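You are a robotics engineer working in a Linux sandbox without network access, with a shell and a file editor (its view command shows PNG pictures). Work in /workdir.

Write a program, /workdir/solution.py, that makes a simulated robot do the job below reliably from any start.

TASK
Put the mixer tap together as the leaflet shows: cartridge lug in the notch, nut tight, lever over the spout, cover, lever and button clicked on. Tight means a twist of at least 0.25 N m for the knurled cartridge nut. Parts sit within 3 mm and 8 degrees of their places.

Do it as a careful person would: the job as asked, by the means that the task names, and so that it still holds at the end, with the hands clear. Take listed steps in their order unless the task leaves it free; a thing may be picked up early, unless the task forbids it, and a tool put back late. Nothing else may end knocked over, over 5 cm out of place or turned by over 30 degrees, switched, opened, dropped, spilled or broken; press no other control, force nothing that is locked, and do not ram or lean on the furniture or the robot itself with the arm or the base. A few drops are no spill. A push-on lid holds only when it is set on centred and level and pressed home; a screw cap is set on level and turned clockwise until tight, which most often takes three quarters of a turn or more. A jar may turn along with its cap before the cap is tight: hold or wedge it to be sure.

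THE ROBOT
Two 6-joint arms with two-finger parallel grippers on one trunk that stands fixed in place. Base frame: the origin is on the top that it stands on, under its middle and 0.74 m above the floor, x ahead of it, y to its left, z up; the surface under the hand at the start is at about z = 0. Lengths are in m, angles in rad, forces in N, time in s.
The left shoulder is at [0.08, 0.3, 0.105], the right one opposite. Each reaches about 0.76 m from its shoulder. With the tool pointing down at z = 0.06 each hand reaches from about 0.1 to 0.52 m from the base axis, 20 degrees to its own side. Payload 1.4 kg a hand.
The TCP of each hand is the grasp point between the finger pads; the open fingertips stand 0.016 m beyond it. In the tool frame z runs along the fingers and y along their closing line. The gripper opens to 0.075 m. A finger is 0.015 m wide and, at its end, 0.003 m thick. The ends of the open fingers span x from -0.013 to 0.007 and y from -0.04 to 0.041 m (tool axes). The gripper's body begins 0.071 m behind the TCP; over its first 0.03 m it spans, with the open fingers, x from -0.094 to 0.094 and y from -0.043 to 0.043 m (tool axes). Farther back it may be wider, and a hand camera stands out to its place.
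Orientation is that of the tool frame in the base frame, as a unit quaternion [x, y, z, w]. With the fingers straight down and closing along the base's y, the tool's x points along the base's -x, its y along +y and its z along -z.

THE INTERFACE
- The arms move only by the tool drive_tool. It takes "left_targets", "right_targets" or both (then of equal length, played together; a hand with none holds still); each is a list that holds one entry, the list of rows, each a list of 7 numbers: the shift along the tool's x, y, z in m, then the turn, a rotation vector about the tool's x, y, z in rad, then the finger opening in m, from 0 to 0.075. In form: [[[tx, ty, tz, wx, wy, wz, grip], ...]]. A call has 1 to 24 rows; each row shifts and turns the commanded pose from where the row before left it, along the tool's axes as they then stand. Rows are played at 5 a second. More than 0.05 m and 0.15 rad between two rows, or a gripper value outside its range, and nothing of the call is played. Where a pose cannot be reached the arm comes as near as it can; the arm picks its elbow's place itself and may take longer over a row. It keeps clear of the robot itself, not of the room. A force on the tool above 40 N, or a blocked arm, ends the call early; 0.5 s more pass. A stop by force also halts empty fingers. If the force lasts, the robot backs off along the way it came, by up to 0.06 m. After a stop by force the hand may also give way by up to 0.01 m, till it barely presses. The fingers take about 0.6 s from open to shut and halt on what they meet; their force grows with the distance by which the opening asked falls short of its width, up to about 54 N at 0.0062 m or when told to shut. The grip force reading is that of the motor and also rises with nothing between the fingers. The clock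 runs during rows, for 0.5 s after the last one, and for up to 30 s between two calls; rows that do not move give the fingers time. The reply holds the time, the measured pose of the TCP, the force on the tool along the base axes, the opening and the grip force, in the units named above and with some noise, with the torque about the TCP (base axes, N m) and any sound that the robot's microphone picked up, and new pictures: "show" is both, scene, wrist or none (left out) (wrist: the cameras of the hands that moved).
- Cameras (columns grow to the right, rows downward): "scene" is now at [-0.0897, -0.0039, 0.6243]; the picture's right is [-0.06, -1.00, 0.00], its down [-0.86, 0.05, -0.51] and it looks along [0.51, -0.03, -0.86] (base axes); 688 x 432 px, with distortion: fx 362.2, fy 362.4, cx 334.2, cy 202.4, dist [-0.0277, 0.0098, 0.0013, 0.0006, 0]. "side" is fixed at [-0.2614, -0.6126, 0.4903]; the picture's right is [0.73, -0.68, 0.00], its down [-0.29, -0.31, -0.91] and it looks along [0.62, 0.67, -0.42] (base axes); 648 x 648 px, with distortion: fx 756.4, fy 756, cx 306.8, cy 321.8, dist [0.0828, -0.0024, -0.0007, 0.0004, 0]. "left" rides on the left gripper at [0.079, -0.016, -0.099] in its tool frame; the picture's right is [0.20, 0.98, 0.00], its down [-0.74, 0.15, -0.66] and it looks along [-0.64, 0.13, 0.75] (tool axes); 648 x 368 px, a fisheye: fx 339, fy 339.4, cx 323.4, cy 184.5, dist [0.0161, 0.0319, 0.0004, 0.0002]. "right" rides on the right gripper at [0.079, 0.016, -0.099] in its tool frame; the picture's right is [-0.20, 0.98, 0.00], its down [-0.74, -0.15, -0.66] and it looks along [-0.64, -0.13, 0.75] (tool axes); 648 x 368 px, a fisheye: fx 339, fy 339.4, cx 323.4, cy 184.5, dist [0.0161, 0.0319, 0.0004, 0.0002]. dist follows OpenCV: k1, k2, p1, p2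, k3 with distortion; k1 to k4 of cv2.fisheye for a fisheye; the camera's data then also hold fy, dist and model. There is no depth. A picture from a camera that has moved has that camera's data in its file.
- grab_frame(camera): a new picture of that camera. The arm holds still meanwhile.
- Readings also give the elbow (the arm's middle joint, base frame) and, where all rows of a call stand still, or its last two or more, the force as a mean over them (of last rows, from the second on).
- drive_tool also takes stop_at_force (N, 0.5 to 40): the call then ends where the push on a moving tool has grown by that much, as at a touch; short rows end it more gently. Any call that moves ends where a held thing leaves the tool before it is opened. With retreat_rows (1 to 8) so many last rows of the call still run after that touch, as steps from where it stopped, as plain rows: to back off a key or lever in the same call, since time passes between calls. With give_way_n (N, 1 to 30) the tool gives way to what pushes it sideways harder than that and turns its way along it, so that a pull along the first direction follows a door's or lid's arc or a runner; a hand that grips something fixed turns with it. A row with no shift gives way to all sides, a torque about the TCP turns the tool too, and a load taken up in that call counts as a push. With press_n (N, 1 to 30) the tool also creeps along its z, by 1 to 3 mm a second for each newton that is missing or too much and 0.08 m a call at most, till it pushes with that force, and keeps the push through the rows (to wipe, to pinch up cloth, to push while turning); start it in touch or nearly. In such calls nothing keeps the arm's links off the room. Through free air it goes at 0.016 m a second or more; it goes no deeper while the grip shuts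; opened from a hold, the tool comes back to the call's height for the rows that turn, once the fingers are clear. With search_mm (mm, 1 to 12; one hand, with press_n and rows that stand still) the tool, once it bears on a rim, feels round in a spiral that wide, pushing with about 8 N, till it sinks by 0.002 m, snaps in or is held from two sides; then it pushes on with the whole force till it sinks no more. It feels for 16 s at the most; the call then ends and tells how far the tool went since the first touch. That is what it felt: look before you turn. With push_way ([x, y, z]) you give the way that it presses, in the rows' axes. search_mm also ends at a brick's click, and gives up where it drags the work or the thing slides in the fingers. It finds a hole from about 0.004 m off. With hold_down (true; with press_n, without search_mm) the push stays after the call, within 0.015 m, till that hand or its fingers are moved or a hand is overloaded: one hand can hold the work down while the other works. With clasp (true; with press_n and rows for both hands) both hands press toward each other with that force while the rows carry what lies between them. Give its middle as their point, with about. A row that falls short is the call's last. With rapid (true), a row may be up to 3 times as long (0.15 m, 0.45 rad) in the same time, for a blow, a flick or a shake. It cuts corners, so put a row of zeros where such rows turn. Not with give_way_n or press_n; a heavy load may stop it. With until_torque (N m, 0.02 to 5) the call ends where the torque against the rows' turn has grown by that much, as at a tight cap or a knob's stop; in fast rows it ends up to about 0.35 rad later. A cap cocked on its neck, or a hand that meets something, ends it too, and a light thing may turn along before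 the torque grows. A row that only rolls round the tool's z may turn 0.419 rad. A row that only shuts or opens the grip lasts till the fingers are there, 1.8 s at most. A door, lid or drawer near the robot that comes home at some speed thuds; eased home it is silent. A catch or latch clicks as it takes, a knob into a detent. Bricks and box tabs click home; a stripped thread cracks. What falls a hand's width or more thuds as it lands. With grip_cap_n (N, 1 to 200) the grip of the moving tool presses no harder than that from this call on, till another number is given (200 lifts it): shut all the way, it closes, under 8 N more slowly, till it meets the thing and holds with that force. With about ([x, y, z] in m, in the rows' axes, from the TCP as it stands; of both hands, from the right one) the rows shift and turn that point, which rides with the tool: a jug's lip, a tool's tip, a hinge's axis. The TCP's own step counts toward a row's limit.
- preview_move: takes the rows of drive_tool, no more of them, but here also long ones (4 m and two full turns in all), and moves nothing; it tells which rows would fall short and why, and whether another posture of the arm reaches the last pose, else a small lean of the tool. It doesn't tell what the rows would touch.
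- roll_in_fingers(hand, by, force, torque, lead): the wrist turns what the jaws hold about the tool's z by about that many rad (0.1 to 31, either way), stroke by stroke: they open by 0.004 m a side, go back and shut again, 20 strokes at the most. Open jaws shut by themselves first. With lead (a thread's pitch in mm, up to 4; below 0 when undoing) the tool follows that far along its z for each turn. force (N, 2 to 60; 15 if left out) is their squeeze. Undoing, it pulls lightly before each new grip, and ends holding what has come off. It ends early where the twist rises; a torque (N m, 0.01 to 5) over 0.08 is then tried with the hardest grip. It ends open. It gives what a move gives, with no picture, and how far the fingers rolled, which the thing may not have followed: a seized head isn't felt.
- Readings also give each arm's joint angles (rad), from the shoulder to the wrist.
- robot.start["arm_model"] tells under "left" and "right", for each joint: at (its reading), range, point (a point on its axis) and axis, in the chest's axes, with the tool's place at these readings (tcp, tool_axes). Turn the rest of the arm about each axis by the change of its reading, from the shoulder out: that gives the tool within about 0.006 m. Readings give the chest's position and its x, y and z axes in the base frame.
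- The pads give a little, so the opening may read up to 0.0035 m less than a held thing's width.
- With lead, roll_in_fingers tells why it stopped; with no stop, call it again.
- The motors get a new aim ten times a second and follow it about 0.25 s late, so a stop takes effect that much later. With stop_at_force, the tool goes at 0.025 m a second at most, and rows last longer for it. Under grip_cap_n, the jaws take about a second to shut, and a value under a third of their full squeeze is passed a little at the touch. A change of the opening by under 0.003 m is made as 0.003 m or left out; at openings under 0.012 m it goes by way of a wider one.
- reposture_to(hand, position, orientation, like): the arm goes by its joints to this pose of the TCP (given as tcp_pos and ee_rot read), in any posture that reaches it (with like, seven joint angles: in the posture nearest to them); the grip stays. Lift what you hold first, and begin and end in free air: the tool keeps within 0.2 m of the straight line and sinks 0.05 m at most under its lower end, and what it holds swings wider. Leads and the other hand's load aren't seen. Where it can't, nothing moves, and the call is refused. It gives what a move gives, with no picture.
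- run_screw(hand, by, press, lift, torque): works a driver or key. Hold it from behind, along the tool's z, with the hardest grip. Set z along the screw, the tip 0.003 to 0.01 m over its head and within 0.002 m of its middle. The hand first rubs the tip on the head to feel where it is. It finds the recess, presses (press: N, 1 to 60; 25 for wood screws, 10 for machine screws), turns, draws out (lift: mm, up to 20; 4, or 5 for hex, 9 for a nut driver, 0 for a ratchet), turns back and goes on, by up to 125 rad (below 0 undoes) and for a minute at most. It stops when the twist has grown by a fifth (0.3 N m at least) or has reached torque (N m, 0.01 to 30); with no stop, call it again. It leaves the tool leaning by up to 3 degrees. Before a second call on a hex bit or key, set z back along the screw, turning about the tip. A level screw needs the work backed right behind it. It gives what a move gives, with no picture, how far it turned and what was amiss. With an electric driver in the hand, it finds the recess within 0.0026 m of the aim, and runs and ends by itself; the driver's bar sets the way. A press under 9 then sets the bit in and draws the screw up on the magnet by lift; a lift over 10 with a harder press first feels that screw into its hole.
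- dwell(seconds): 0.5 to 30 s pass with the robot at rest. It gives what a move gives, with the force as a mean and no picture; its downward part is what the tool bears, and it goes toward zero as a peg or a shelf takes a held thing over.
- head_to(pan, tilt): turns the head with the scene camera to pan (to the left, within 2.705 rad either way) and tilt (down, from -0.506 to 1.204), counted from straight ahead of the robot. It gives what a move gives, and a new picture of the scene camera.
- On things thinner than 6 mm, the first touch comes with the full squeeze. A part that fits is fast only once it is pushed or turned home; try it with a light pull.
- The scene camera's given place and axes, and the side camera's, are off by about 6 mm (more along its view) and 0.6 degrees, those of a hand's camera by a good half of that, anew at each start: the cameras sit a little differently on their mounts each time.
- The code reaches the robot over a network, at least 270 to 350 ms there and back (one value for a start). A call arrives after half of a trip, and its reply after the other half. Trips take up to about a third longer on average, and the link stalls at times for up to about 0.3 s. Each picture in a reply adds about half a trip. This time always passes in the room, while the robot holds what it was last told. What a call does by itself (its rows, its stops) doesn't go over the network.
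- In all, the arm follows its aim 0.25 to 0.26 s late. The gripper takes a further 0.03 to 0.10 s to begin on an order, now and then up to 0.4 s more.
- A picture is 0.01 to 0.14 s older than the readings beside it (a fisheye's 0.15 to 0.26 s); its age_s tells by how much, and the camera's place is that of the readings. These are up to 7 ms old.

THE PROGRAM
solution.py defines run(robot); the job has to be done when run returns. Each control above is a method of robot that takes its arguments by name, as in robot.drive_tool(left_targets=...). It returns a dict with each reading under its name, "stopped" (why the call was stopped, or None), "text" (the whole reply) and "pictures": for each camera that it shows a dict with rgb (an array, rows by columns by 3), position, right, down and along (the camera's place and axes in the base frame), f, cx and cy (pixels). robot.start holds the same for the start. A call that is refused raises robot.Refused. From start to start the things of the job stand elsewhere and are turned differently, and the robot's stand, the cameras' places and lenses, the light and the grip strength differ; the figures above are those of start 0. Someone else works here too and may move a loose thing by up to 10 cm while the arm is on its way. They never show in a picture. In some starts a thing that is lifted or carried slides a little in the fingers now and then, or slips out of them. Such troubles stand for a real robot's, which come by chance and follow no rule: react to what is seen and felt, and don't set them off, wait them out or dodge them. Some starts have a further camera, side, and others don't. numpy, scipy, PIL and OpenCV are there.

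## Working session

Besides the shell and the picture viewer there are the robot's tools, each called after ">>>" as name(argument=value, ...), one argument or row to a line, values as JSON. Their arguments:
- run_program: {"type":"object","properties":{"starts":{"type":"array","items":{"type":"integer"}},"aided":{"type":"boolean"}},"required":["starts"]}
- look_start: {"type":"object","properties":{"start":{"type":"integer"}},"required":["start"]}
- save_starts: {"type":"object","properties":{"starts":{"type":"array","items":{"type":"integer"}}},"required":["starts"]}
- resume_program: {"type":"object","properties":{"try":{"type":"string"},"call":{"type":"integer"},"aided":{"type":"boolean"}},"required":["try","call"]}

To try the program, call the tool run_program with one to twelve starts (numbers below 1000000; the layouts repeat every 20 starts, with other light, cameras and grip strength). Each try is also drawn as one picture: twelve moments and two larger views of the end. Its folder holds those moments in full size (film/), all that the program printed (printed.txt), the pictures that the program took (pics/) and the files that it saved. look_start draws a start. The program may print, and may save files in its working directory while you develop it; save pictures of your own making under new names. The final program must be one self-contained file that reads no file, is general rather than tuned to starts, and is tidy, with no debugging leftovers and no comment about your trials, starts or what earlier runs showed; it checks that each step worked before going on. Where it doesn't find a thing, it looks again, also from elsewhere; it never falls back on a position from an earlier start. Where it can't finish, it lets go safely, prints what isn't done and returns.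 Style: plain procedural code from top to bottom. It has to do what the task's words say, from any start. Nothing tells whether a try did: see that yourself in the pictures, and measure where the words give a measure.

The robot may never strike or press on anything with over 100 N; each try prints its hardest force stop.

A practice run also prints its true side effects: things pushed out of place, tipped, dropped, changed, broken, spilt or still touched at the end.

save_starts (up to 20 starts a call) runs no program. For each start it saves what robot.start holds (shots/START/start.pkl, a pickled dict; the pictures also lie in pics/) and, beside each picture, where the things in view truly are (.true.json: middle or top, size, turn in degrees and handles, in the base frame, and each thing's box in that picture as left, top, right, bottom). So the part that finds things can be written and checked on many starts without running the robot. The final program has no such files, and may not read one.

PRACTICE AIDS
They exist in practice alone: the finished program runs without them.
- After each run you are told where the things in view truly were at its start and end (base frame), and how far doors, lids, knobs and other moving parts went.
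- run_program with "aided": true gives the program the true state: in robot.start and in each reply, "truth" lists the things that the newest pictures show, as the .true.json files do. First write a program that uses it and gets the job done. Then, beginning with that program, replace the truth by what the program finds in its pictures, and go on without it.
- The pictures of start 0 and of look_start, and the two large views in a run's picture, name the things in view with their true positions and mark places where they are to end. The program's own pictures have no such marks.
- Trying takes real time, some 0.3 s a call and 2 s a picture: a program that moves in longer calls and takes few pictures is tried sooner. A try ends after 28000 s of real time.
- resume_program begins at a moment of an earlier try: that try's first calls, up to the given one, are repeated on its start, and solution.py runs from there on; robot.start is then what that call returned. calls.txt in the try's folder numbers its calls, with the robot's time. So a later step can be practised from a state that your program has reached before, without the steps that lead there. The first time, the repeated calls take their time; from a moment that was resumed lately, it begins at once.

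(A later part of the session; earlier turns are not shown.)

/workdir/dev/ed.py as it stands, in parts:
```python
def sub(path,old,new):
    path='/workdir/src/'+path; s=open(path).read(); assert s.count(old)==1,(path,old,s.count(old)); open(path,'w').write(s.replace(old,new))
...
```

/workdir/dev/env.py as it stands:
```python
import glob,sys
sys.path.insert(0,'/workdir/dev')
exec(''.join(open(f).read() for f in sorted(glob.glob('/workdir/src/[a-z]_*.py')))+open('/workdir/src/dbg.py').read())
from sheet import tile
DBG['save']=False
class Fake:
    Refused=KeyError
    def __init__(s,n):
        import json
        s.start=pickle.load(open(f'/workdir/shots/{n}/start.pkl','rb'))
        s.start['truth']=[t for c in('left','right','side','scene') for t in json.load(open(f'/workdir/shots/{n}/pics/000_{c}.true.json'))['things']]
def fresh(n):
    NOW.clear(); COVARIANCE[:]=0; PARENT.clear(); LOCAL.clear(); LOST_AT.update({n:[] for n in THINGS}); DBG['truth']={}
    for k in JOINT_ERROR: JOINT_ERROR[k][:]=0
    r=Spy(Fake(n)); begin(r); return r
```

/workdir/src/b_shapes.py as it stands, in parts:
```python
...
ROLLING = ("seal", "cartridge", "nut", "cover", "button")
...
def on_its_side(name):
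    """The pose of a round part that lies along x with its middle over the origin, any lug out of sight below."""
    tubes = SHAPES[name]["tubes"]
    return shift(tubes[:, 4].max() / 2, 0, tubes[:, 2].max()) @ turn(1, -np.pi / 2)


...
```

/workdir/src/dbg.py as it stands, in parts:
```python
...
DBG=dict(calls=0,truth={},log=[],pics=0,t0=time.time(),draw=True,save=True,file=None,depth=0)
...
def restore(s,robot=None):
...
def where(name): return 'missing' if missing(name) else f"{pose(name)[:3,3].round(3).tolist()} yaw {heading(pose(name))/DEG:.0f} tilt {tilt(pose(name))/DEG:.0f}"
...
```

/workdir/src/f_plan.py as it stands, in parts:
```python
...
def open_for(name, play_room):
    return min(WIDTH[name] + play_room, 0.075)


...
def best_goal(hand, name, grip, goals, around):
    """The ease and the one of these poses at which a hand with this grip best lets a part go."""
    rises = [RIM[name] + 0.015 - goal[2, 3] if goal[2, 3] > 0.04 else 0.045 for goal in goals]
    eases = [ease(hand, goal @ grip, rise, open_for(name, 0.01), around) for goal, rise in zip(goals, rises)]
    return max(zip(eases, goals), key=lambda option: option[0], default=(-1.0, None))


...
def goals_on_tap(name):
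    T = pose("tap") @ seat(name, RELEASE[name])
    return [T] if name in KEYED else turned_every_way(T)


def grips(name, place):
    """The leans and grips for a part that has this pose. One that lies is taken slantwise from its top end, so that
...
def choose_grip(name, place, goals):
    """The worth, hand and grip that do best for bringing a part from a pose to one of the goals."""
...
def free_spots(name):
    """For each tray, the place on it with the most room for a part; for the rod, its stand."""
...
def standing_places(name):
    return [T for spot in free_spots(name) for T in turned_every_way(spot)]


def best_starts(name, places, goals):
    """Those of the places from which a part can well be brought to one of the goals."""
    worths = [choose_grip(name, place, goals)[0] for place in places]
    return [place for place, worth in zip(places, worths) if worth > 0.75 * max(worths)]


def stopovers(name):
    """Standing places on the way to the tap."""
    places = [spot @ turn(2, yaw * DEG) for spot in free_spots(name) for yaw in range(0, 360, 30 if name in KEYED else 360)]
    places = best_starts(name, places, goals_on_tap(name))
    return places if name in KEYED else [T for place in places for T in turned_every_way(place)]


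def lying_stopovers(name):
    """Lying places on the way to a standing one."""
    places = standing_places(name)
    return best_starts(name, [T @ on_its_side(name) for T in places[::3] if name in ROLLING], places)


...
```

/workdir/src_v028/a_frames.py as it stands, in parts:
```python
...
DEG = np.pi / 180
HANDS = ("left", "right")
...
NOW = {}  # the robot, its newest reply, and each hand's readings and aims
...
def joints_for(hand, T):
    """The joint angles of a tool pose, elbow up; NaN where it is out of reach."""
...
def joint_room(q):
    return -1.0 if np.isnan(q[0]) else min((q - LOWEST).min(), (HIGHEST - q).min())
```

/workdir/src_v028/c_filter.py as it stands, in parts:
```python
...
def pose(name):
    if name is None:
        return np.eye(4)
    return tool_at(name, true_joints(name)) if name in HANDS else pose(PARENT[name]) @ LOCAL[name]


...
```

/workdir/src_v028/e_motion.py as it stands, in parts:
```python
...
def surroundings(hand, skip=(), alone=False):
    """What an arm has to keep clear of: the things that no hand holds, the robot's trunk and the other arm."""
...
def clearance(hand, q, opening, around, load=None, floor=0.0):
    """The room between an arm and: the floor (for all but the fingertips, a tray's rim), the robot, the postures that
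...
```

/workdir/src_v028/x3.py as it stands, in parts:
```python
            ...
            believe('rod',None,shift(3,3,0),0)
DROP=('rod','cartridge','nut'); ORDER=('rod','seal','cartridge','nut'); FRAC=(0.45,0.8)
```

```bash
cd /workdir; cat > dev/lie6.py <<'EOF'
exec(open("/workdir/dev/env.py").read()); DBG['mute']=1
for run,name in [a.split(':') for a in sys.argv[1:]]:
    f=sorted(glob.glob(f'/workdir/runs/{run}/cp_*.pkl'),key=lambda s:int(s.split('_')[-1][:-4]))[-1]; restore(f); place=pose(name)
    for h in HANDS: NOW[h+' barred']=[]
    sp=standing_places(name); L=[T@on_its_side(name) for T in sp[::3]]; W=[choose_grip(name,T,sp) for T in L]
    print(run,where(name),[T[:2,3].round(2).tolist() for T in free_spots(name)],[(int(T[1,3]*100),round(np.arctan2(T[1,2],T[0,2])/DEG),round(w[0],1),w[1][0]) for T,w in zip(L,W) if w[0]])
    L=[T for T,w in zip(L,W) if w[0]]
    for hand in HANDS:
        around=surroundings(hand,skip=(name,),alone=True); line=hand[0]+': '
        for lean,grip in grips(name,place):
            T=place@grip; q=joints_for(hand,T); room=joint_room(q)
            if room>-0.1:
                c=clearance(hand,q,open_for(name,0.026),around,floor=-0.005)
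                line+=f'{lean/DEG:.0f}:r{room:.2f} c{c.min()*1000:.0f}/{c.argmin()} p{best_goal(hand,name,grip,L,around)[0]:.1f} s{best_goal(hand,name,grip,sp,around)[0]:.1f} | '
        print(line)
EOF
python3 dev/lie6.py 028_start1:cartridge 028_start12:cartridge 028_start0:cartridge
```

```text
028_start1 [0.253, 0.19, 0.022] yaw -34 tilt 86 [[0.22, 0.22], [0.29, -0.29]] [(23, -120, np.float64(1.5), 'r'), (23, -90, np.float64(1.1), 'r'), (23, -60, np.float64(1.1), 'r'), (20, 30, np.float64(0.8), 'l'), (20, 60, np.float64(1.4), 'l'), (19, 90, np.float64(1.4), 'l'), (-28, -150, np.float64(1.9), 'r'), (-27, -120, np.float64(2.0), 'r'), (-26, -90, np.float64(1.4), 'r'), (-27, -60, np.float64(0.7), 'r'), (-31, 90, np.float64(1.4), 'l'), (-30, 120, np.float64(2.0), 'r'), (-30, 150, np.float64(0.8), 'r')]
l: -85:r0.56 c15/2 p1.3 s-1.0 | -80:r0.60 c9/2 p1.3 s-1.0 | -75:r0.61 c4/2 p1.3 s-1.0 | -70:r0.56 c-0/2 p1.3 s-1.0 | -65:r0.51 c-3/2 p1.3 s-1.0 | -60:r0.46 c-4/2 p1.3 s-1.0 | -55:r0.42 c-3/2 p1.2 s-0.6 | -50:r0.37 c-1/2 p0.9 s0.3 | -45:r0.33 c-2/2 p1.2 s0.8 | 45:r0.19 c-25/2 p-1.0 s1.0 | 50:r0.21 c-25/2 p-0.1 s1.3 | 55:r0.24 c-22/2 p1.0 s0.8 | 60:r0.23 c-20/2 p1.2 s-0.6 | 65:r0.12 c-19/2 p1.3 s-1.0 | 70:r0.01 c-17/2 p1.3 s-1.0 | 75:r-0.09 c-14/2 p1.3 s-1.0 | 
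r: 
028_start12 [0.306, 0.095, 0.02] yaw 30 tilt 90 [[0.22, 0.22], [0.29, -0.29]] [(23, -120, np.float64(2.0), 'r'), (23, -90, np.float64(1.1), 'r'), (20, 30, np.float64(0.8), 'l'), (20, 60, np.float64(1.4), 'l'), (19, 90, np.float64(1.5), 'l'), (-27, -150, np.float64(2.0), 'r'), (-27, -120, np.float64(2.0), 'r'), (-26, -90, np.float64(1.4), 'r'), (-31, 90, np.float64(1.2), 'l'), (-30, 120, np.float64(2.0), 'r'), (-30, 150, np.float64(0.9), 'r')]
l: 65:r-0.08 c-18/5 p1.3 s-1.0 | 70:r0.04 c-20/5 p1.3 s-1.0 | 75:r0.15 c-22/5 p1.3 s-1.0 | 80:r0.26 c-23/5 p1.3 s-1.0 | 85:r0.37 c-22/5 p1.3 s-1.0 | 
r: -85:r0.30 c-14/5 p1.3 s-1.0 | -80:r0.38 c-17/5 p1.3 s-1.0 | -75:r0.46 c-19/5 p1.3 s-1.0 | -70:r0.53 c-22/5 p1.3 s-1.0 | -65:r0.60 c-24/5 p1.3 s-1.0 | -60:r0.67 c-23/5 p1.3 s-1.0 | -55:r0.73 c-21/5 p1.3 s-0.6 | -50:r0.80 c-20/5 p1.3 s0.3 | -45:r0.80 c-18/5 p1.2 s1.3 | 45:r0.23 c-22/5 p-1.0 s1.3 | 50:r0.22 c-15/5 p-0.2 s1.3 | 55:r0.21 c-18/5 p1.0 s0.8 | 60:r0.19 c-16/5 p1.3 s-0.6 | 65:r0.18 c-18/5 p1.3 s-1.0 | 70:r0.15 c-20/5 p1.3 s-1.0 | 75:r0.13 c-22/5 p1.3 s-1.0 | 80:r0.10 c-23/5 p1.3 s-1.0 | 85:r0.07 c-22/5 p1.3 s-1.0 | 
028_start0 [0.308, 0.08, 0.015] yaw 150 tilt 86 [[0.22, 0.22], [0.29, -0.29]] [(23, -120, np.float64(1.1), 'r'), (23, -60, np.float64(1.1), 'r'), (20, 30, np.float64(0.8), 'l'), (20, 60, np.float64(1.4), 'l'), (19, 90, np.float64(1.6), 'l'), (-27, -150, np.float64(1.9), 'r'), (-27, -120, np.float64(2.0), 'r'), (-26, -90, np.float64(1.4), 'r'), (-27, -60, np.float64(0.7), 'r'), (-30, 90, np.float64(1.4), 'l'), (-30, 120, np.float64(2.0), 'r'), (-29, 150, np.float64(0.9), 'r')]
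l: 70:r0.03 c-3/4 p1.3 s-1.0 | 75:r0.16 c5/4 p1.3 s-1.0 | 80:r0.29 c14/4 p1.3 s-1.0 | 85:r0.41 c16/0 p1.3 s-1.0 | 
r: -85:r0.31 c9/5 p1.3 s-1.0 | -80:r0.27 c10/5 p1.3 s-1.0 | -75:r0.22 c12/5 p1.3 s-1.0 | -70:r0.17 c13/4 p1.3 s-1.0 | -65:r0.11 c2/4 p1.3 s-1.0 | -60:r0.04 c-8/4 p1.3 s-1.0 | -55:r-0.04 c-18/4 p1.3 s-0.6 | 65:r-0.01 c-11/4 p1.3 s-1.0 | 70:r0.07 c-3/4 p1.3 s-1.0 | 75:r0.13 c5/4 p1.3 s-1.0 | 80:r0.18 c14/4 p1.3 s-1.0 | 85:r0.23 c16/0 p1.3 s-1.0 | 
```

```bash
cd /workdir; cat > /tmp/e.py <<'EOF'
exec(open('/workdir/dev/ed.py').read())
sub('f_plan.py','def best_starts(name, places, goals):','def best_starts(name, places, goals, nearly):')
sub('f_plan.py','"""Those of the places from which a part can well be brought to one of the goals."""','"""The places from which a part can be brought to one of the goals nearly as well as from the best."""')
sub('f_plan.py','if worth > 0.75 * max(worths)]','if worth > nearly * max(worths)]')
sub('f_plan.py','goals_on_tap(name))\n    return places if','goals_on_tap(name), 0.75)\n    return places if')
sub('f_plan.py','if name in ROLLING], places)','if name in ROLLING], places, 0.6)')
sub('x3.py',"DROP=('rod','cartridge','nut'); ORDER=('rod','seal','cartridge','nut'); FRAC=(0.45,0.8)","DROP=('cartridge','nut'); ORDER=('seal','cartridge','nut'); FRAC=(0.3,0.7)")
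EOF
python3 /tmp/e.py; ./build.sh x3.py; python3 -c "exec(open('solution.py').read())"
```

```text
(no output)
```

>>> run_program(
  starts=[0,1,2,3,4,6,7,10,11,13,14,16],
  aided=true,
)

```text
start 0: the program ran to its end; ended at 484 s after 232 calls; force stops 0; side effects: none; picture: runs/029_start0/film.png
truly, at the start (base frame, m): tap body middle [0.25, -0.007, 0.056], turned -28.0 degrees; seal plate middle [0.185, 0.185, 0.011], turned -90.0 degrees; tap cartridge middle [0.26, 0.253, 0.034], turned -180.0 degrees; waste rod middle [0.36, -0.305, 0.053], turned -90.0 degrees; knurled cartridge nut middle [0.35, 0.19, 0.017], turned -90.0 degrees; dome cover middle [0.345, -0.22, 0.024], turned -90.0 degrees; tap lever middle [0.217, -0.225, 0.021], turned -90.0 degrees; lever button middle [0.21, -0.305, 0.011], turned -90.0 degrees; green lever tray middle [0.27, -0.26, 0.02], turned -90.0 degrees; green cartridge tray middle [0.27, 0.22, 0.006], turned -90.0 degrees; mixer tap leaflet middle [0.517, -0.02, 0.133], turned -90.0 degrees
truly, at the end (base frame, m): tap body middle [0.159, -0.034, 0.056], turned -29.0 degrees; seal plate middle [0.172, -0.012, 0.09], turned 161.0 degrees; tap cartridge middle [0.172, -0.01, 0.125], turned -28.0 degrees; waste rod middle [0.36, -0.305, 0.053], turned -90.0 degrees; knurled cartridge nut middle [0.171, -0.013, 0.12], turned -100.0 degrees; dome cover middle [0.345, -0.22, 0.024], turned -90.0 degrees; tap lever middle [0.217, -0.225, 0.021], turned -90.0 degrees; lever button middle [0.21, -0.305, 0.011], turned -90.0 degrees; green cartridge tray middle [0.27, 0.22, 0.006], turned -90.0 degrees; green lever tray middle [0.27, -0.26, 0.02], turned -90.0 degrees; mixer tap leaflet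 middle [0.517, -0.02, 0.133], turned -90.0 degrees
c8 LOSE tap [0.26, 0.016, 0.0] yaw -118 tilt 0 pic 2
c8 found tap [0.17, -0.011, -0.0] yaw -119 tilt 0  e[-1.   1.5 -0. ] y-0 t0/0
c65 ! drive_tool heard: thud
c66 LOSE cartridge [0.283, 0.115, 0.183] yaw -23 tilt 1 pic 19
c66 TROUBLE fit_part cartridge dev drop
c67 DROPPED cartridge 0.48 [0.29, 0.207, 0.023] [-0.001, 0.048] tilt 90 yaw -172.0 pics 21 23
c69 found cartridge [0.293, 0.177, 0.026] yaw 101 tilt 91  e[  2.9 -31.4  27.1] y3 t91/90
c80 SLID cartridge [-2.4 -0.5  4.7  0.5  1.5  2.2] 0.69 pic 24
c80 BADFIT cartridge  e[  4.7 -35.3  23. ] y-95 t89/90 pic 24
c82 BADFIT cartridge  e[ 0.7 -1.1 -4. ] y-109 t1/2 pic 25
c88 ! drive_tool the left forearm leant on something, up to 7 N
c89 ! drive_tool the left forearm leant on something, up to 8 N
c90 ! drive_tool the left forearm leant on something, up to 9 N
c91 ! drive_tool the left forearm leant on something, up to 9 N
c92 ! drive_tool the left forearm leant on something, up to 10 N
c93 ! drive_tool the left forearm leant on something, up to 9 N
c94 ! drive_tool the left forearm leant on something, up to 11 N
c95 ! drive_tool the left forearm leant on something, up to 7 N
c96 ! drive_tool the left forearm leant on something, up to 5 N
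c97 TROUBLE fit_part cartridge no grip on the cartridge leads to the tap
c137 CAUGHT cartridge [0. 0.] rel [  2.6   2.5 117.3] 
c177 OK cartridge
c189 LOSE nut [0.292, 0.039, 0.212] yaw 128 tilt 16 pic 44
c189 TROUBLE fit_part nut dev drop
c190 DROPPED nut 0.40 [0.316, 0.005, 0.012] [0.0, 0.024] tilt 0 yaw 180.0 pics 46 48
c192 found nut [0.316, 0.004, -0.0] yaw 139 tilt 0  e[ 0.4 -0.8 -0.1] t0/0
c232 OK nut
c232 == end: sim 484s real 632s cpu 63s pics 54

start 1: the program ran to its end; ended at 1005 s after 633 calls; force stops 0; side effects: mx nut is still touched; picture: runs/029_start1/film.png
truly, at the start (base frame, m): tap body middle [0.234, 0.001, 0.056], turned -71.0 degrees; seal plate middle [0.185, 0.185, 0.011], turned -90.0 degrees; tap cartridge middle [0.26, 0.253, 0.034], turned -180.0 degrees; waste rod middle [0.36, -0.305, 0.053], turned -90.0 degrees; knurled cartridge nut middle [0.35, 0.19, 0.017], turned -90.0 degrees; dome cover middle [0.345, -0.22, 0.024], turned -90.0 degrees; tap lever middle [0.217, -0.225, 0.021], turned -90.0 degrees; lever button middle [0.21, -0.305, 0.011], turned -90.0 degrees; green lever tray middle [0.27, -0.26, 0.02], turned -90.0 degrees; green cartridge tray middle [0.27, 0.22, 0.006], turned -90.0 degrees; mixer tap leaflet middle [0.517, -0.02, 0.133], turned -90.0 degrees
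truly, at the end (base frame, m): tap body middle [0.234, 0.0, 0.056], turned -71.0 degrees; seal plate middle [0.256, 0.008, 0.09], turned -156.0 degrees; tap cartridge middle [0.259, 0.008, 0.125], turned -74.0 degrees; waste rod middle [0.36, -0.305, 0.053], turned -90.0 degrees; knurled cartridge nut middle [0.257, 0.008, 0.179], turned 171.0 degrees; dome cover middle [0.345, -0.22, 0.024], turned -90.0 degrees; tap lever middle [0.217, -0.225, 0.021], turned -90.0 degrees; lever button middle [0.21, -0.305, 0.011], turned -90.0 degrees; mixer tap leaflet middle [0.52, -0.021, 0.133], turned -91.0 degrees; green cartridge tray middle [0.27, 0.22, 0.006], turned -90.0 degrees; green lever tray middle [0.27, -0.26, 0.02], turned -90.0 degrees
d nut [0.392, 0.147, 0.009] yaw -85 tilt 16  e[-0.5  1.4 -1.7] t16/180
c218 LOSE nut [0.392, 0.147, 0.009] yaw -85 tilt 16 pic 54
c218 found nut [0.394, 0.144, 0.011] yaw -170 tilt 2  e[ 1.6 -1.7  0.2] t2/180
c218 TROUBLE fit_part nut the nut is not where it was
c234 SLID nut [0. 0. 0. 0. 0. 0.] 0.53 pic 58
c234 BADFIT nut  e[ 1.4 -2.9  0.9] t2/179 pic 58
c236 BADFIT nut  e[ 1.5 -0.  -0.7] t0/178 pic 59
c240 BADFIT nut  e[ 2.   0.1 -0.5] t0/179 pic 60
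c249 BADFIT nut  e[ 1.6 -1.   0. ] t1/178 pic 61
c265 TROUBLE fit_part nut the nut does not line up
c270 BADFIT nut  e[ 1.9 -1.  -2.1] t1/179 pic 63
c276 BADFIT nut  e[ 2.  -0.8 -2. ] t0/180 pic 64
c286 BADFIT nut  e[ 1.7 -0.9 -1.7] t0/179 pic 65
c302 TROUBLE fit_part nut the nut does not line up
c307 BADFIT nut  e[ 2.1 -0.4 -0.9] t0/179 pic 67
c313 BADFIT nut  e[ 2.1 -0.6 -1.8] t0/179 pic 68
c327 BADFIT nut  e[ 1.7 -1.5 -0.7] t1/178 pic 69
c343 TROUBLE fit_part nut the nut does not line up
c348 SLID nut [0. 0. 0. 0. 0. 0.] 0.53 pic 71
c348 BADFIT nut  e[ 1.6  0.1 -0.4] t1/178 pic 71
c354 BADFIT nut  e[ 1.6  0.3 -0.3] t1/178 pic 72
c370 BADFIT nut  e[ 2.9 -0.8 -1.1] t1/178 pic 73
c386 TROUBLE fit_part nut the nut does not line up
c391 BADFIT nut  e[ 2.1 -0.3 -2.2] t0/179 pic 75
c395 BADFIT nut  e[ 3.  -0.1 -1.6] t1/179 pic 76
c413 BADFIT nut  e[ 2.7 -0.4  2.1] t2/177 pic 77
c429 TROUBLE fit_part nut the nut does not line up
c434 BADFIT nut  e[ 2.4 -0.2  0.6] t0/179 pic 79
c440 BADFIT nut  e[ 0.8 -0.2  1.6] t1/178 pic 80
c449 BADFIT nut  e[1.8 0.4 0.8] t2/179 pic 81
c465 TROUBLE fit_part nut the nut does not line up
c470 BADFIT nut  e[1.4 0.5 1.6] t0/178 pic 83
c474 BADFIT nut  e[0.4 0.6 0.9] t1/178 pic 84
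c485 BADFIT nut  e[ 1.3 -0.3  0.9] t2/179 pic 85
c501 TROUBLE fit_part nut the nut does not line up
c506 BADFIT nut  e[0.7 0.6 1. ] t0/179 pic 87
c512 BADFIT nut  e[0.8 0.5 1.2] t1/178 pic 88
c532 BADFIT nut  e[0.7 0.1 1.1] t2/179 pic 89
c548 TROUBLE fit_part nut the nut does not line up
c553 BADFIT nut  e[ 0.6 -0.1  0.9] t0/179 pic 91
c559 BADFIT nut  e[0.9 0.4 1.3] t0/178 pic 92
c573 SLID nut [0. 0. 0. 0. 0. 0.] 0.53 pic 93
c573 BADFIT nut  e[ 1.8 -0.2 -1. ] t1/179 pic 93
c589 TROUBLE fit_part nut the nut does not line up
c594 BADFIT nut  e[ 1.1  0.2 -0.3] t1/179 pic 95
c600 BADFIT nut  e[ 1.5 -0.3 -0.2] t2/179 pic 96
c615 BADFIT nut  e[ 2.1 -0.6  0.3] t1/178 pic 97
c631 TROUBLE fit_part nut the nut does not line up
c633 FAILED nut the nut does not line up
c633 == end: sim 1005s real 1403s cpu 87s pics 98

start 2: the program ran to its end; ended at 932 s after 596 calls; force stops 0; side effects: mx nut is still touched; picture: runs/029_start2/film.png
truly, at the start (base frame, m): tap body middle [0.286, -0.004, 0.056], turned -74.0 degrees; seal plate middle [0.235, 0.185, 0.011], turned -90.0 degrees; tap cartridge middle [0.31, 0.253, 0.034], turned -180.0 degrees; waste rod middle [0.41, -0.305, 0.053], turned -90.0 degrees; knurled cartridge nut middle [0.4, 0.19, 0.017], turned -90.0 degrees; dome cover middle [0.395, -0.22, 0.024], turned -90.0 degrees; tap lever middle [0.267, -0.225, 0.021], turned -90.0 degrees; lever button middle [0.26, -0.305, 0.011], turned -90.0 degrees; green lever tray middle [0.32, -0.26, 0.02], turned -90.0 degrees; green cartridge tray middle [0.32, 0.22, 0.006], turned -90.0 degrees; mixer tap leaflet middle [0.572, -0.006, 0.133], turned -90.0 degrees; blue bulb tray middle [0.52, -0.524, -0.184], turned -90.0 degrees
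truly, at the end (base frame, m): tap body middle [0.286, -0.004, 0.056], turned -74.0 degrees; seal plate middle [0.309, 0.002, 0.09], turned 169.0 degrees; tap cartridge middle [0.311, 0.002, 0.125], turned -71.0 degrees; waste rod middle [0.41, -0.305, 0.053], turned -90.0 degrees; knurled cartridge nut middle [0.309, 0.001, 0.183], turned -79.0 degrees; dome cover middle [0.395, -0.22, 0.024], turned -90.0 degrees; tap lever middle [0.267, -0.225, 0.021], turned -90.0 degrees; lever button middle [0.26, -0.305, 0.011], turned -90.0 degrees; mixer tap leaflet middle [0.572, -0.006, 0.133], turned -90.0 degrees; green cartridge tray middle [0.32, 0.22, 0.006], turned -90.0 degrees; green lever tray middle [0.32, -0.26, 0.02], turned -90.0 degrees
 nut [0.399, 0.19, 0.005] yaw -6 tilt 0  e[ 1.4 -0.9  0. ] t0/0
c185 LOSE nut [0.348, 0.03, 0.194] yaw -20 tilt 12 pic 46
c185 TROUBLE fit_part nut dev drop
c186 DROPPED nut 0.56 [0.395, 0.055, 0.012] [0.0, 0.024] tilt 180 yaw -42.0 pics 48 50
c190 found nut [0.397, 0.054, -0.001] yaw 113 tilt 5  e[ 1.5 -1.5 -0.9] t5/180
c201 SLID nut [-0.5  0.3 -1.8 -0.   4.1  0. ] 0.67 pic 52
c201 BADFIT nut  e[ 1.2 -1.3  1.6] t4/177 pic 52
c203 BADFIT nut  e[ 1.6 -0.2 -0.4] t1/179 pic 53
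c209 BADFIT nut  e[ 1.9 -0.9 -0.2] t0/178 pic 54
c216 BADFIT nut  e[ 1.2 -1.3  0.5] t1/177 pic 55
c232 TROUBLE fit_part nut the nut does not line up
c237 BADFIT nut  e[ 2.2 -1.3 -1.1] t1/179 pic 57
c243 BADFIT nut  e[ 1.5 -0.5 -1.2] t1/179 pic 58
c263 BADFIT nut  e[ 2.  -1.4 -0.9] t1/179 pic 59
c279 TROUBLE fit_part nut the nut does not line up
c284 BADFIT nut  e[ 1.7 -1.  -1.4] t0/179 pic 61
c290 BADFIT nut  e[ 1.9 -1.3 -1.3] t0/179 pic 62
c301 BADFIT nut  e[ 2.3 -1.2 -0.9] t2/179 pic 63
c317 TROUBLE fit_part nut the nut does not line up
c322 BADFIT nut  e[ 1.8 -0.1 -0.7] t1/179 pic 65
c328 BADFIT nut  e[ 2.3 -0.4 -0.2] t1/179 pic 66
c343 BADFIT nut  e[ 3.1 -1.3 -1.1] t2/178 pic 67
c359 TROUBLE fit_part nut the nut does not line up
c364 BADFIT nut  e[ 2.3 -0.7 -0.6] t0/179 pic 69
c366 BADFIT nut  e[ 2.7 -0.3 -1.1] t1/179 pic 70
c381 BADFIT nut  e[ 2.7 -1.4 -1.1] t2/178 pic 71
c397 TROUBLE fit_part nut the nut does not line up
c402 BADFIT nut  e[ 2.7 -1.3 -0.5] t1/178 pic 73
c406 BADFIT nut  e[ 2.3 -1.7 -1.3] t0/179 pic 74
c417 BADFIT nut  e[ 2.9 -2.3 -0.1] t2/178 pic 75
c433 TROUBLE fit_part nut the nut does not line up
c438 BADFIT nut  e[ 2.1 -0.9 -0.9] t0/179 pic 77
c444 BADFIT nut  e[ 2.2 -1.  -0.7] t1/179 pic 78
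c460 BADFIT nut  e[ 1.9 -1.5 -1.2] t0/180 pic 79
c476 TROUBLE fit_part nut the nut does not line up
c481 BADFIT nut  e[ 2.4 -0.8 -0.9] t0/179 pic 81
c487 BADFIT nut  e[ 2.3 -1.  -1. ] t0/179 pic 82
c509 BADFIT nut  e[ 1.5 -1.8 -1. ] t1/180 pic 83
c525 TROUBLE fit_part nut the nut does not line up
c530 BADFIT nut  e[ 2.5 -0.3 -0.5] t1/179 pic 85
c534 BADFIT nut  e[ 2.5 -0.3 -0.7] t0/180 pic 86
c545 BADFIT nut  e[ 2.2 -0.5 -1.2] t0/180 pic 87
c561 TROUBLE fit_part nut the nut does not line up
c566 BADFIT nut  e[ 1.7 -0.4 -0.5] t1/178 pic 89
c570 BADFIT nut  e[ 2.5 -0.7 -0.6] t1/179 pic 90
c578 BADFIT nut  e[ 1.9 -1.4 -1.1] t1/180 pic 91
c594 TROUBLE fit_part nut the nut does not line up
c596 FAILED nut the nut does not line up
c596 == end: sim 932s real 1383s cpu 72s pics 92

start 3: the program ran to its end; ended at 330 s after 182 calls; force stops 0; side effects: none; picture: runs/029_start3/film.png
truly, at the start (base frame, m): tap body middle [0.27, -0.02, 0.056], turned 105.0 degrees; seal plate middle [0.185, 0.185, 0.011], turned -90.0 degrees; tap cartridge middle [0.26, 0.253, 0.034], turned -180.0 degrees; waste rod middle [0.36, -0.305, 0.053], turned -90.0 degrees; knurled cartridge nut middle [0.35, 0.19, 0.017], turned -90.0 degrees; dome cover middle [0.345, -0.22, 0.024], turned -90.0 degrees; tap lever middle [0.217, -0.225, 0.021], turned -90.0 degrees; lever button middle [0.21, -0.305, 0.011], turned -90.0 degrees; green lever tray middle [0.27, -0.26, 0.02], turned -90.0 degrees; green cartridge tray middle [0.27, 0.22, 0.006], turned -90.0 degrees; mixer tap leaflet middle [0.517, -0.02, 0.133], turned -90.0 degrees
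truly, at the end (base frame, m): tap body middle [0.27, -0.02, 0.056], turned 105.0 degrees; seal plate middle [0.247, -0.026, 0.09], turned -163.0 degrees; tap cartridge middle [0.246, -0.026, 0.125], turned 105.0 degrees; waste rod middle [0.36, -0.305, 0.053], turned -90.0 degrees; knurled cartridge nut middle [0.247, -0.026, 0.12], turned 2.0 degrees; dome cover middle [0.345, -0.22, 0.024], turned -90.0 degrees; tap lever middle [0.217, -0.225, 0.021], turned -90.0 degrees; lever button middle [0.21, -0.305, 0.011], turned -90.0 degrees; mixer tap leaflet middle [0.517, -0.02, 0.133], turned -90.0 degrees; green lever tray middle [0.27, -0.26, 0.02], turned -90.0 degrees; green cartridge tray middle [0.27, 0.22, 0.006], turned -90.0 degrees
c72 LOSE cartridge [0.296, 0.112, 0.127] yaw 51 tilt 4 pic 19
c72 TROUBLE fit_part cartridge dev drop
c73 DROPPED cartridge 0.41 [0.285, 0.202, 0.034] [0.005, 0.063] tilt 0 yaw 165.0 pics 21 23
c75 found cartridge [0.286, 0.203, 0.005] yaw -118 tilt 0  e[ 1.  -0.6  0. ] y167 t0/0
c116 OK cartridge
c134 LOSE nut [0.341, 0.089, 0.115] yaw 159 tilt 8 pic 33
c134 TROUBLE fit_part nut dev drop
c135 DROPPED nut 0.34 [0.352, 0.149, 0.02] [0.004, 0.037] tilt 8 yaw -77.0 pics 35 37
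c137 found nut [0.355, 0.148, 0.008] yaw 128 tilt 5  e[ 2.7 -0.7  3.8] t5/8
c145 BADFIT nut  e[ 0.9 -2.2  5. ] t7/8 pic 38
c182 OK nut
c182 == end: sim 330s real 418s cpu 35s pics 43

start 4: the program ran to its end; ended at 1254 s after 473 calls; force stops 0; side effects: none; picture: runs/029_start4/film.png
truly, at the start (base frame, m): tap body middle [0.381, -0.04, 0.056], turned -99.0 degrees; seal plate middle [0.282, 0.188, 0.011], turned -89.0 degrees; tap cartridge middle [0.356, 0.258, 0.034], turned -179.0 degrees; waste rod middle [0.46, -0.305, 0.053], turned -90.0 degrees; knurled cartridge nut middle [0.447, 0.195, 0.017], turned -89.0 degrees; dome cover middle [0.445, -0.22, 0.024], turned -90.0 degrees; tap lever middle [0.317, -0.225, 0.021], turned -90.0 degrees; lever button middle [0.31, -0.305, 0.011], turned -90.0 degrees; green lever tray middle [0.37, -0.26, 0.02], turned -90.0 degrees; green cartridge tray middle [0.367, 0.224, 0.006], turned -89.0 degrees; mixer tap leaflet middle [0.617, -0.02, 0.133], turned -90.0 degrees
truly, at the end (base frame, m): tap body middle [0.381, -0.04, 0.056], turned -99.0 degrees; seal plate middle [0.405, -0.044, 0.09], turned -102.0 degrees; tap cartridge middle [0.408, -0.045, 0.126], turned -97.0 degrees; waste rod middle [0.46, -0.305, 0.053], turned -90.0 degrees; knurled cartridge nut middle [0.516, 0.071, 0.028], turned -86.0 degrees; dome cover middle [0.445, -0.22, 0.024], turned -90.0 degrees; tap lever middle [0.317, -0.225, 0.021], turned -90.0 degrees; lever button middle [0.31, -0.305, 0.011], turned -90.0 degrees; green lever tray middle [0.37, -0.26, 0.02], turned -90.0 degrees; mixer tap leaflet middle [0.617, -0.02, 0.133], turned -90.0 degrees; green cartridge tray middle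 [0.367, 0.224, 0.006], turned -89.0 degrees
c66 LOSE cartridge [0.436, 0.207, 0.154] yaw 142 tilt 16 pic 19
c66 TROUBLE fit_part cartridge dev drop
c67 DROPPED cartridge 0.45 [0.339, 0.283, 0.022] [-0.003, 0.047] tilt 90 yaw 25.0 pics 21 23
c69 found cartridge [0.353, 0.257, 0.026] yaw -34 tilt 86  e[ 13.1 -24.6  28.7] y31 t86/90
c77 LOSE cartridge [0.353, 0.258, 0.022] yaw -17 tilt 85 pic 23
c77 TROUBLE fit_part cartridge the fingers missed the cartridge
c86 found cartridge [0.347, 0.254, 0.026] yaw -88 tilt 87  e[ 11.3 -25.3  31. ] y-22 t87/90
c97 SLID cartridge [-5.4  0.6  4.5 -0.3 -4.  -0.5] 0.65 pic 29
c97 BADFIT cartridge  e[ 16.2 -28.8  27.2] y98 t91/90 pic 29
c100 SLID cartridge [0. 0. 0. 0. 0. 0.] 0.55 pic 30
c100 BADFIT cartridge  e[ 0.9  0.1 -3.7] y-44 t1/3 pic 30
c110 TROUBLE fit_part cartridge no grip on the cartridge leads to the tap
c159 CAUGHT cartridge [0. 0.] rel [ -0.7   0.9 112.7] 
c192 OK cartridge
c204 ! drive_tool heard: thud
c205 LOSE nut [0.422, -0.022, 0.181] yaw -134 tilt 3 pic 49
c205 TROUBLE fit_part nut dev drop
c206 DROPPED nut 0.66 [0.516, 0.071, 0.028] [-0.004, 0.059] tilt 55 yaw -86.0 pics 51 53
c235 TROUBLE fit_part nut the nut is not to be found
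c243 found nut [0.405, -0.047, 0.104] yaw 177 tilt 12  e[-111.  -118.   108.3] t12/55
c253 LOSE nut [0.405, -0.047, 0.104] yaw 177 tilt 12 pic 65
c253 TROUBLE fit_part nut the fingers missed the nut
c283 TROUBLE fit_part nut the nut is not to be found
c315 TROUBLE fit_part nut the nut is not to be found
c342 TROUBLE fit_part nut the nut is not to be found
c346 found nut [0.507, 0.05, 0.028] yaw -28 tilt 92  e[ -9.3 -20.9  32. ] t92/55
c346 LOSE nut [0.507, 0.05, 0.028] yaw -28 tilt 92 pic 97
c346 TROUBLE fit_part nut the nut is out of reach
c375 TROUBLE fit_part nut the nut is not to be found
c402 TROUBLE fit_part nut the nut is not to be found
c431 TROUBLE fit_part nut the nut is not to be found
c445 found nut [0.51, 0.078, 0.024] yaw -55 tilt 97  e[-5.5  7.4 28.5] t97/55
c445 LOSE nut [0.51, 0.078, 0.024] yaw -55 tilt 97 pic 132
c445 TROUBLE fit_part nut the nut is out of reach
c473 TROUBLE fit_part nut the nut is not to be found
c473 FAILED nut the nut is not to be found
c473 == end: sim 1253s real 1233s cpu 182s pics 143

start 6: the program ran to its end; ended at 599 s after 255 calls; force stops 0; side effects: none; picture: runs/029_start6/film.png
truly, at the start (base frame, m): tap body middle [0.249, 0.032, 0.056], turned 156.0 degrees; seal plate middle [0.185, 0.235, 0.011], turned -90.0 degrees; tap cartridge middle [0.26, 0.303, 0.034], turned -180.0 degrees; waste rod middle [0.36, -0.255, 0.053], turned -90.0 degrees; knurled cartridge nut middle [0.35, 0.24, 0.017], turned -90.0 degrees; dome cover middle [0.345, -0.17, 0.024], turned -90.0 degrees; tap lever middle [0.217, -0.175, 0.021], turned -90.0 degrees; lever button middle [0.21, -0.255, 0.011], turned -90.0 degrees; green cartridge tray middle [0.27, 0.27, 0.006], turned -90.0 degrees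; green lever tray middle [0.27, -0.21, 0.02], turned -90.0 degrees; mixer tap leaflet middle [0.52, 0.018, 0.133], turned -90.0 degrees
truly, at the end (base frame, m): tap body middle [0.249, 0.032, 0.056], turned 156.0 degrees; seal plate middle [0.238, 0.01, 0.09], turned -127.0 degrees; tap cartridge middle [0.238, 0.008, 0.125], turned 156.0 degrees; waste rod middle [0.36, -0.255, 0.053], turned -90.0 degrees; knurled cartridge nut middle [0.347, 0.124, 0.025], turned -50.0 degrees; dome cover middle [0.374, -0.199, 0.024], turned -87.0 degrees; tap lever middle [0.217, -0.175, 0.021], turned -90.0 degrees; lever button middle [0.21, -0.255, 0.011], turned -90.0 degrees; mixer tap leaflet middle [0.52, 0.018, 0.133], turned -90.0 degrees; green cartridge tray middle [0.27, 0.27, 0.006], turned -90.0 degrees; green lever tray middle [0.27, -0.21, 0.02], turned -90.0 degrees
.005] yaw 117 tilt 0 pic 40
c153 found cover [0.373, -0.198, 0.005] yaw -171 tilt 0  e[-0.9  0.6 -0.1] t0/0
c201 OK cartridge
c217 ! drive_tool heard: thud
c218 LOSE nut [0.274, 0.035, 0.197] yaw -77 tilt 6 pic 49
c218 TROUBLE fit_part nut dev drop
c219 DROPPED nut 0.68 [0.347, 0.124, 0.025] [-0.001, 0.052] tilt 90 yaw -50.0 pics 51 53
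c221 found nut [0.337, 0.117, 0.025] yaw -143 tilt 90  e[-9.8 -7.2 25.5] t90/90
c221 LOSE nut [0.337, 0.117, 0.025] yaw -143 tilt 90 pic 51
c221 TROUBLE fit_part nut the nut is out of reach
c225 found nut [0.357, 0.132, 0.024] yaw 39 tilt 90  e[ 9.7  7.7 25.1] t90/90
c225 LOSE nut [0.357, 0.132, 0.024] yaw 39 tilt 90 pic 53
c225 TROUBLE fit_part nut the nut is out of reach
c228 found nut [0.356, 0.131, 0.025] yaw 41 tilt 88  e[ 9.   7.  26.3] t88/90
c228 LOSE nut [0.356, 0.131, 0.025] yaw 41 tilt 88 pic 55
c228 TROUBLE fit_part nut the nut is out of reach
c231 found nut [0.339, 0.117, 0.025] yaw -141 tilt 85  e[-7.9 -6.6 25.7] t85/90
c231 LOSE nut [0.339, 0.117, 0.025] yaw -141 tilt 85 pic 57
c231 TROUBLE fit_part nut the nut is out of reach
c235 found nut [0.359, 0.134, 0.026] yaw -139 tilt 93  e[11.8  9.6 26.5] t93/90
c235 LOSE nut [0.359, 0.134, 0.026] yaw -139 tilt 93 pic 59
c235 TROUBLE fit_part nut the nut is out of reach
c238 found nut [0.358, 0.133, 0.026] yaw -137 tilt 94  e[10.8  9.2 26.5] t94/90
c238 LOSE nut [0.358, 0.133, 0.026] yaw -137 tilt 94 pic 61
c238 TROUBLE fit_part nut the nut is out of reach
c242 found nut [0.337, 0.116, 0.024] yaw 39 tilt 91  e[-9.9 -8.2 25.5] t91/90
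c242 LOSE nut [0.337, 0.116, 0.024] yaw 39 tilt 91 pic 63
c242 TROUBLE fit_part nut the nut is out of reach
c245 found nut [0.336, 0.112, 0.023] yaw 39 tilt 96  e[-10.6 -11.5  24.5] t96/90
c245 LOSE nut [0.336, 0.112, 0.023] yaw 39 tilt 96 pic 65
c245 TROUBLE fit_part nut the nut is out of reach
c248 found nut [0.358, 0.131, 0.024] yaw 39 tilt 90  e[10.9  6.9 24.7] t90/90
c248 LOSE nut [0.358, 0.131, 0.024] yaw 39 tilt 90 pic 67
c248 TROUBLE fit_part nut the nut is out of reach
c252 found nut [0.359, 0.133, 0.025] yaw -139 tilt 93  e[11.6  9.1 26.1] t93/90
c252 LOSE nut [0.359, 0.133, 0.025] yaw -139 tilt 93 pic 69
c252 TROUBLE fit_part nut the nut is out of reach
c255 found nut [0.358, 0.134, 0.026] yaw -139 tilt 95  e[11.2  9.9 26.9] t95/90
c255 LOSE nut [0.358, 0.134, 0.026] yaw -139 tilt 95 pic 71
c255 TROUBLE fit_part nut the nut is out of reach
c255 FAILED nut the nut is out of reach
c255 == end: sim 598s real 771s cpu 145s pics 72

start 7: the program ran to its end; ended at 658 s after 201 calls; force stops 0; side effects: none; picture: runs/029_start7/film.png
truly, at the start (base frame, m): tap body middle [0.408, -0.129, 0.056], turned -180.0 degrees; seal plate middle [0.285, 0.085, 0.011], turned -90.0 degrees; tap cartridge middle [0.36, 0.153, 0.034], turned -180.0 degrees; waste rod middle [0.46, -0.405, 0.053], turned -90.0 degrees; knurled cartridge nut middle [0.45, 0.09, 0.017], turned -90.0 degrees; dome cover middle [0.445, -0.32, 0.024], turned -90.0 degrees; tap lever middle [0.317, -0.325, 0.021], turned -90.0 degrees; lever button middle [0.31, -0.405, 0.011], turned -90.0 degrees; green lever tray middle [0.37, -0.36, 0.02], turned -90.0 degrees; green cartridge tray middle [0.37, 0.12, 0.006], turned -90.0 degrees; mixer tap leaflet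 middle [0.62, -0.128, 0.133], turned -89.0 degrees
truly, at the end (base frame, m): tap body middle [0.408, -0.129, 0.056], turned -180.0 degrees; seal plate middle [0.409, -0.153, 0.09], turned -130.0 degrees; tap cartridge middle [0.49, -0.006, 0.016], turned -167.0 degrees; waste rod middle [0.46, -0.405, 0.053], turned -90.0 degrees; knurled cartridge nut middle [0.45, 0.09, 0.017], turned -90.0 degrees; dome cover middle [0.445, -0.32, 0.024], turned -90.0 degrees; tap lever middle [0.317, -0.325, 0.021], turned -90.0 degrees; lever button middle [0.31, -0.405, 0.011], turned -90.0 degrees; green lever tray middle [0.37, -0.36, 0.02], turned -90.0 degrees; green cartridge tray middle [0.37, 0.12, 0.006], turned -90.0 degrees; mixer tap leaflet middle [0.62, -0.128, 0.133], turned -89.0 degrees
c56 LOSE cartridge [0.361, 0.157, 0.005] yaw 104 tilt 0 pic 15
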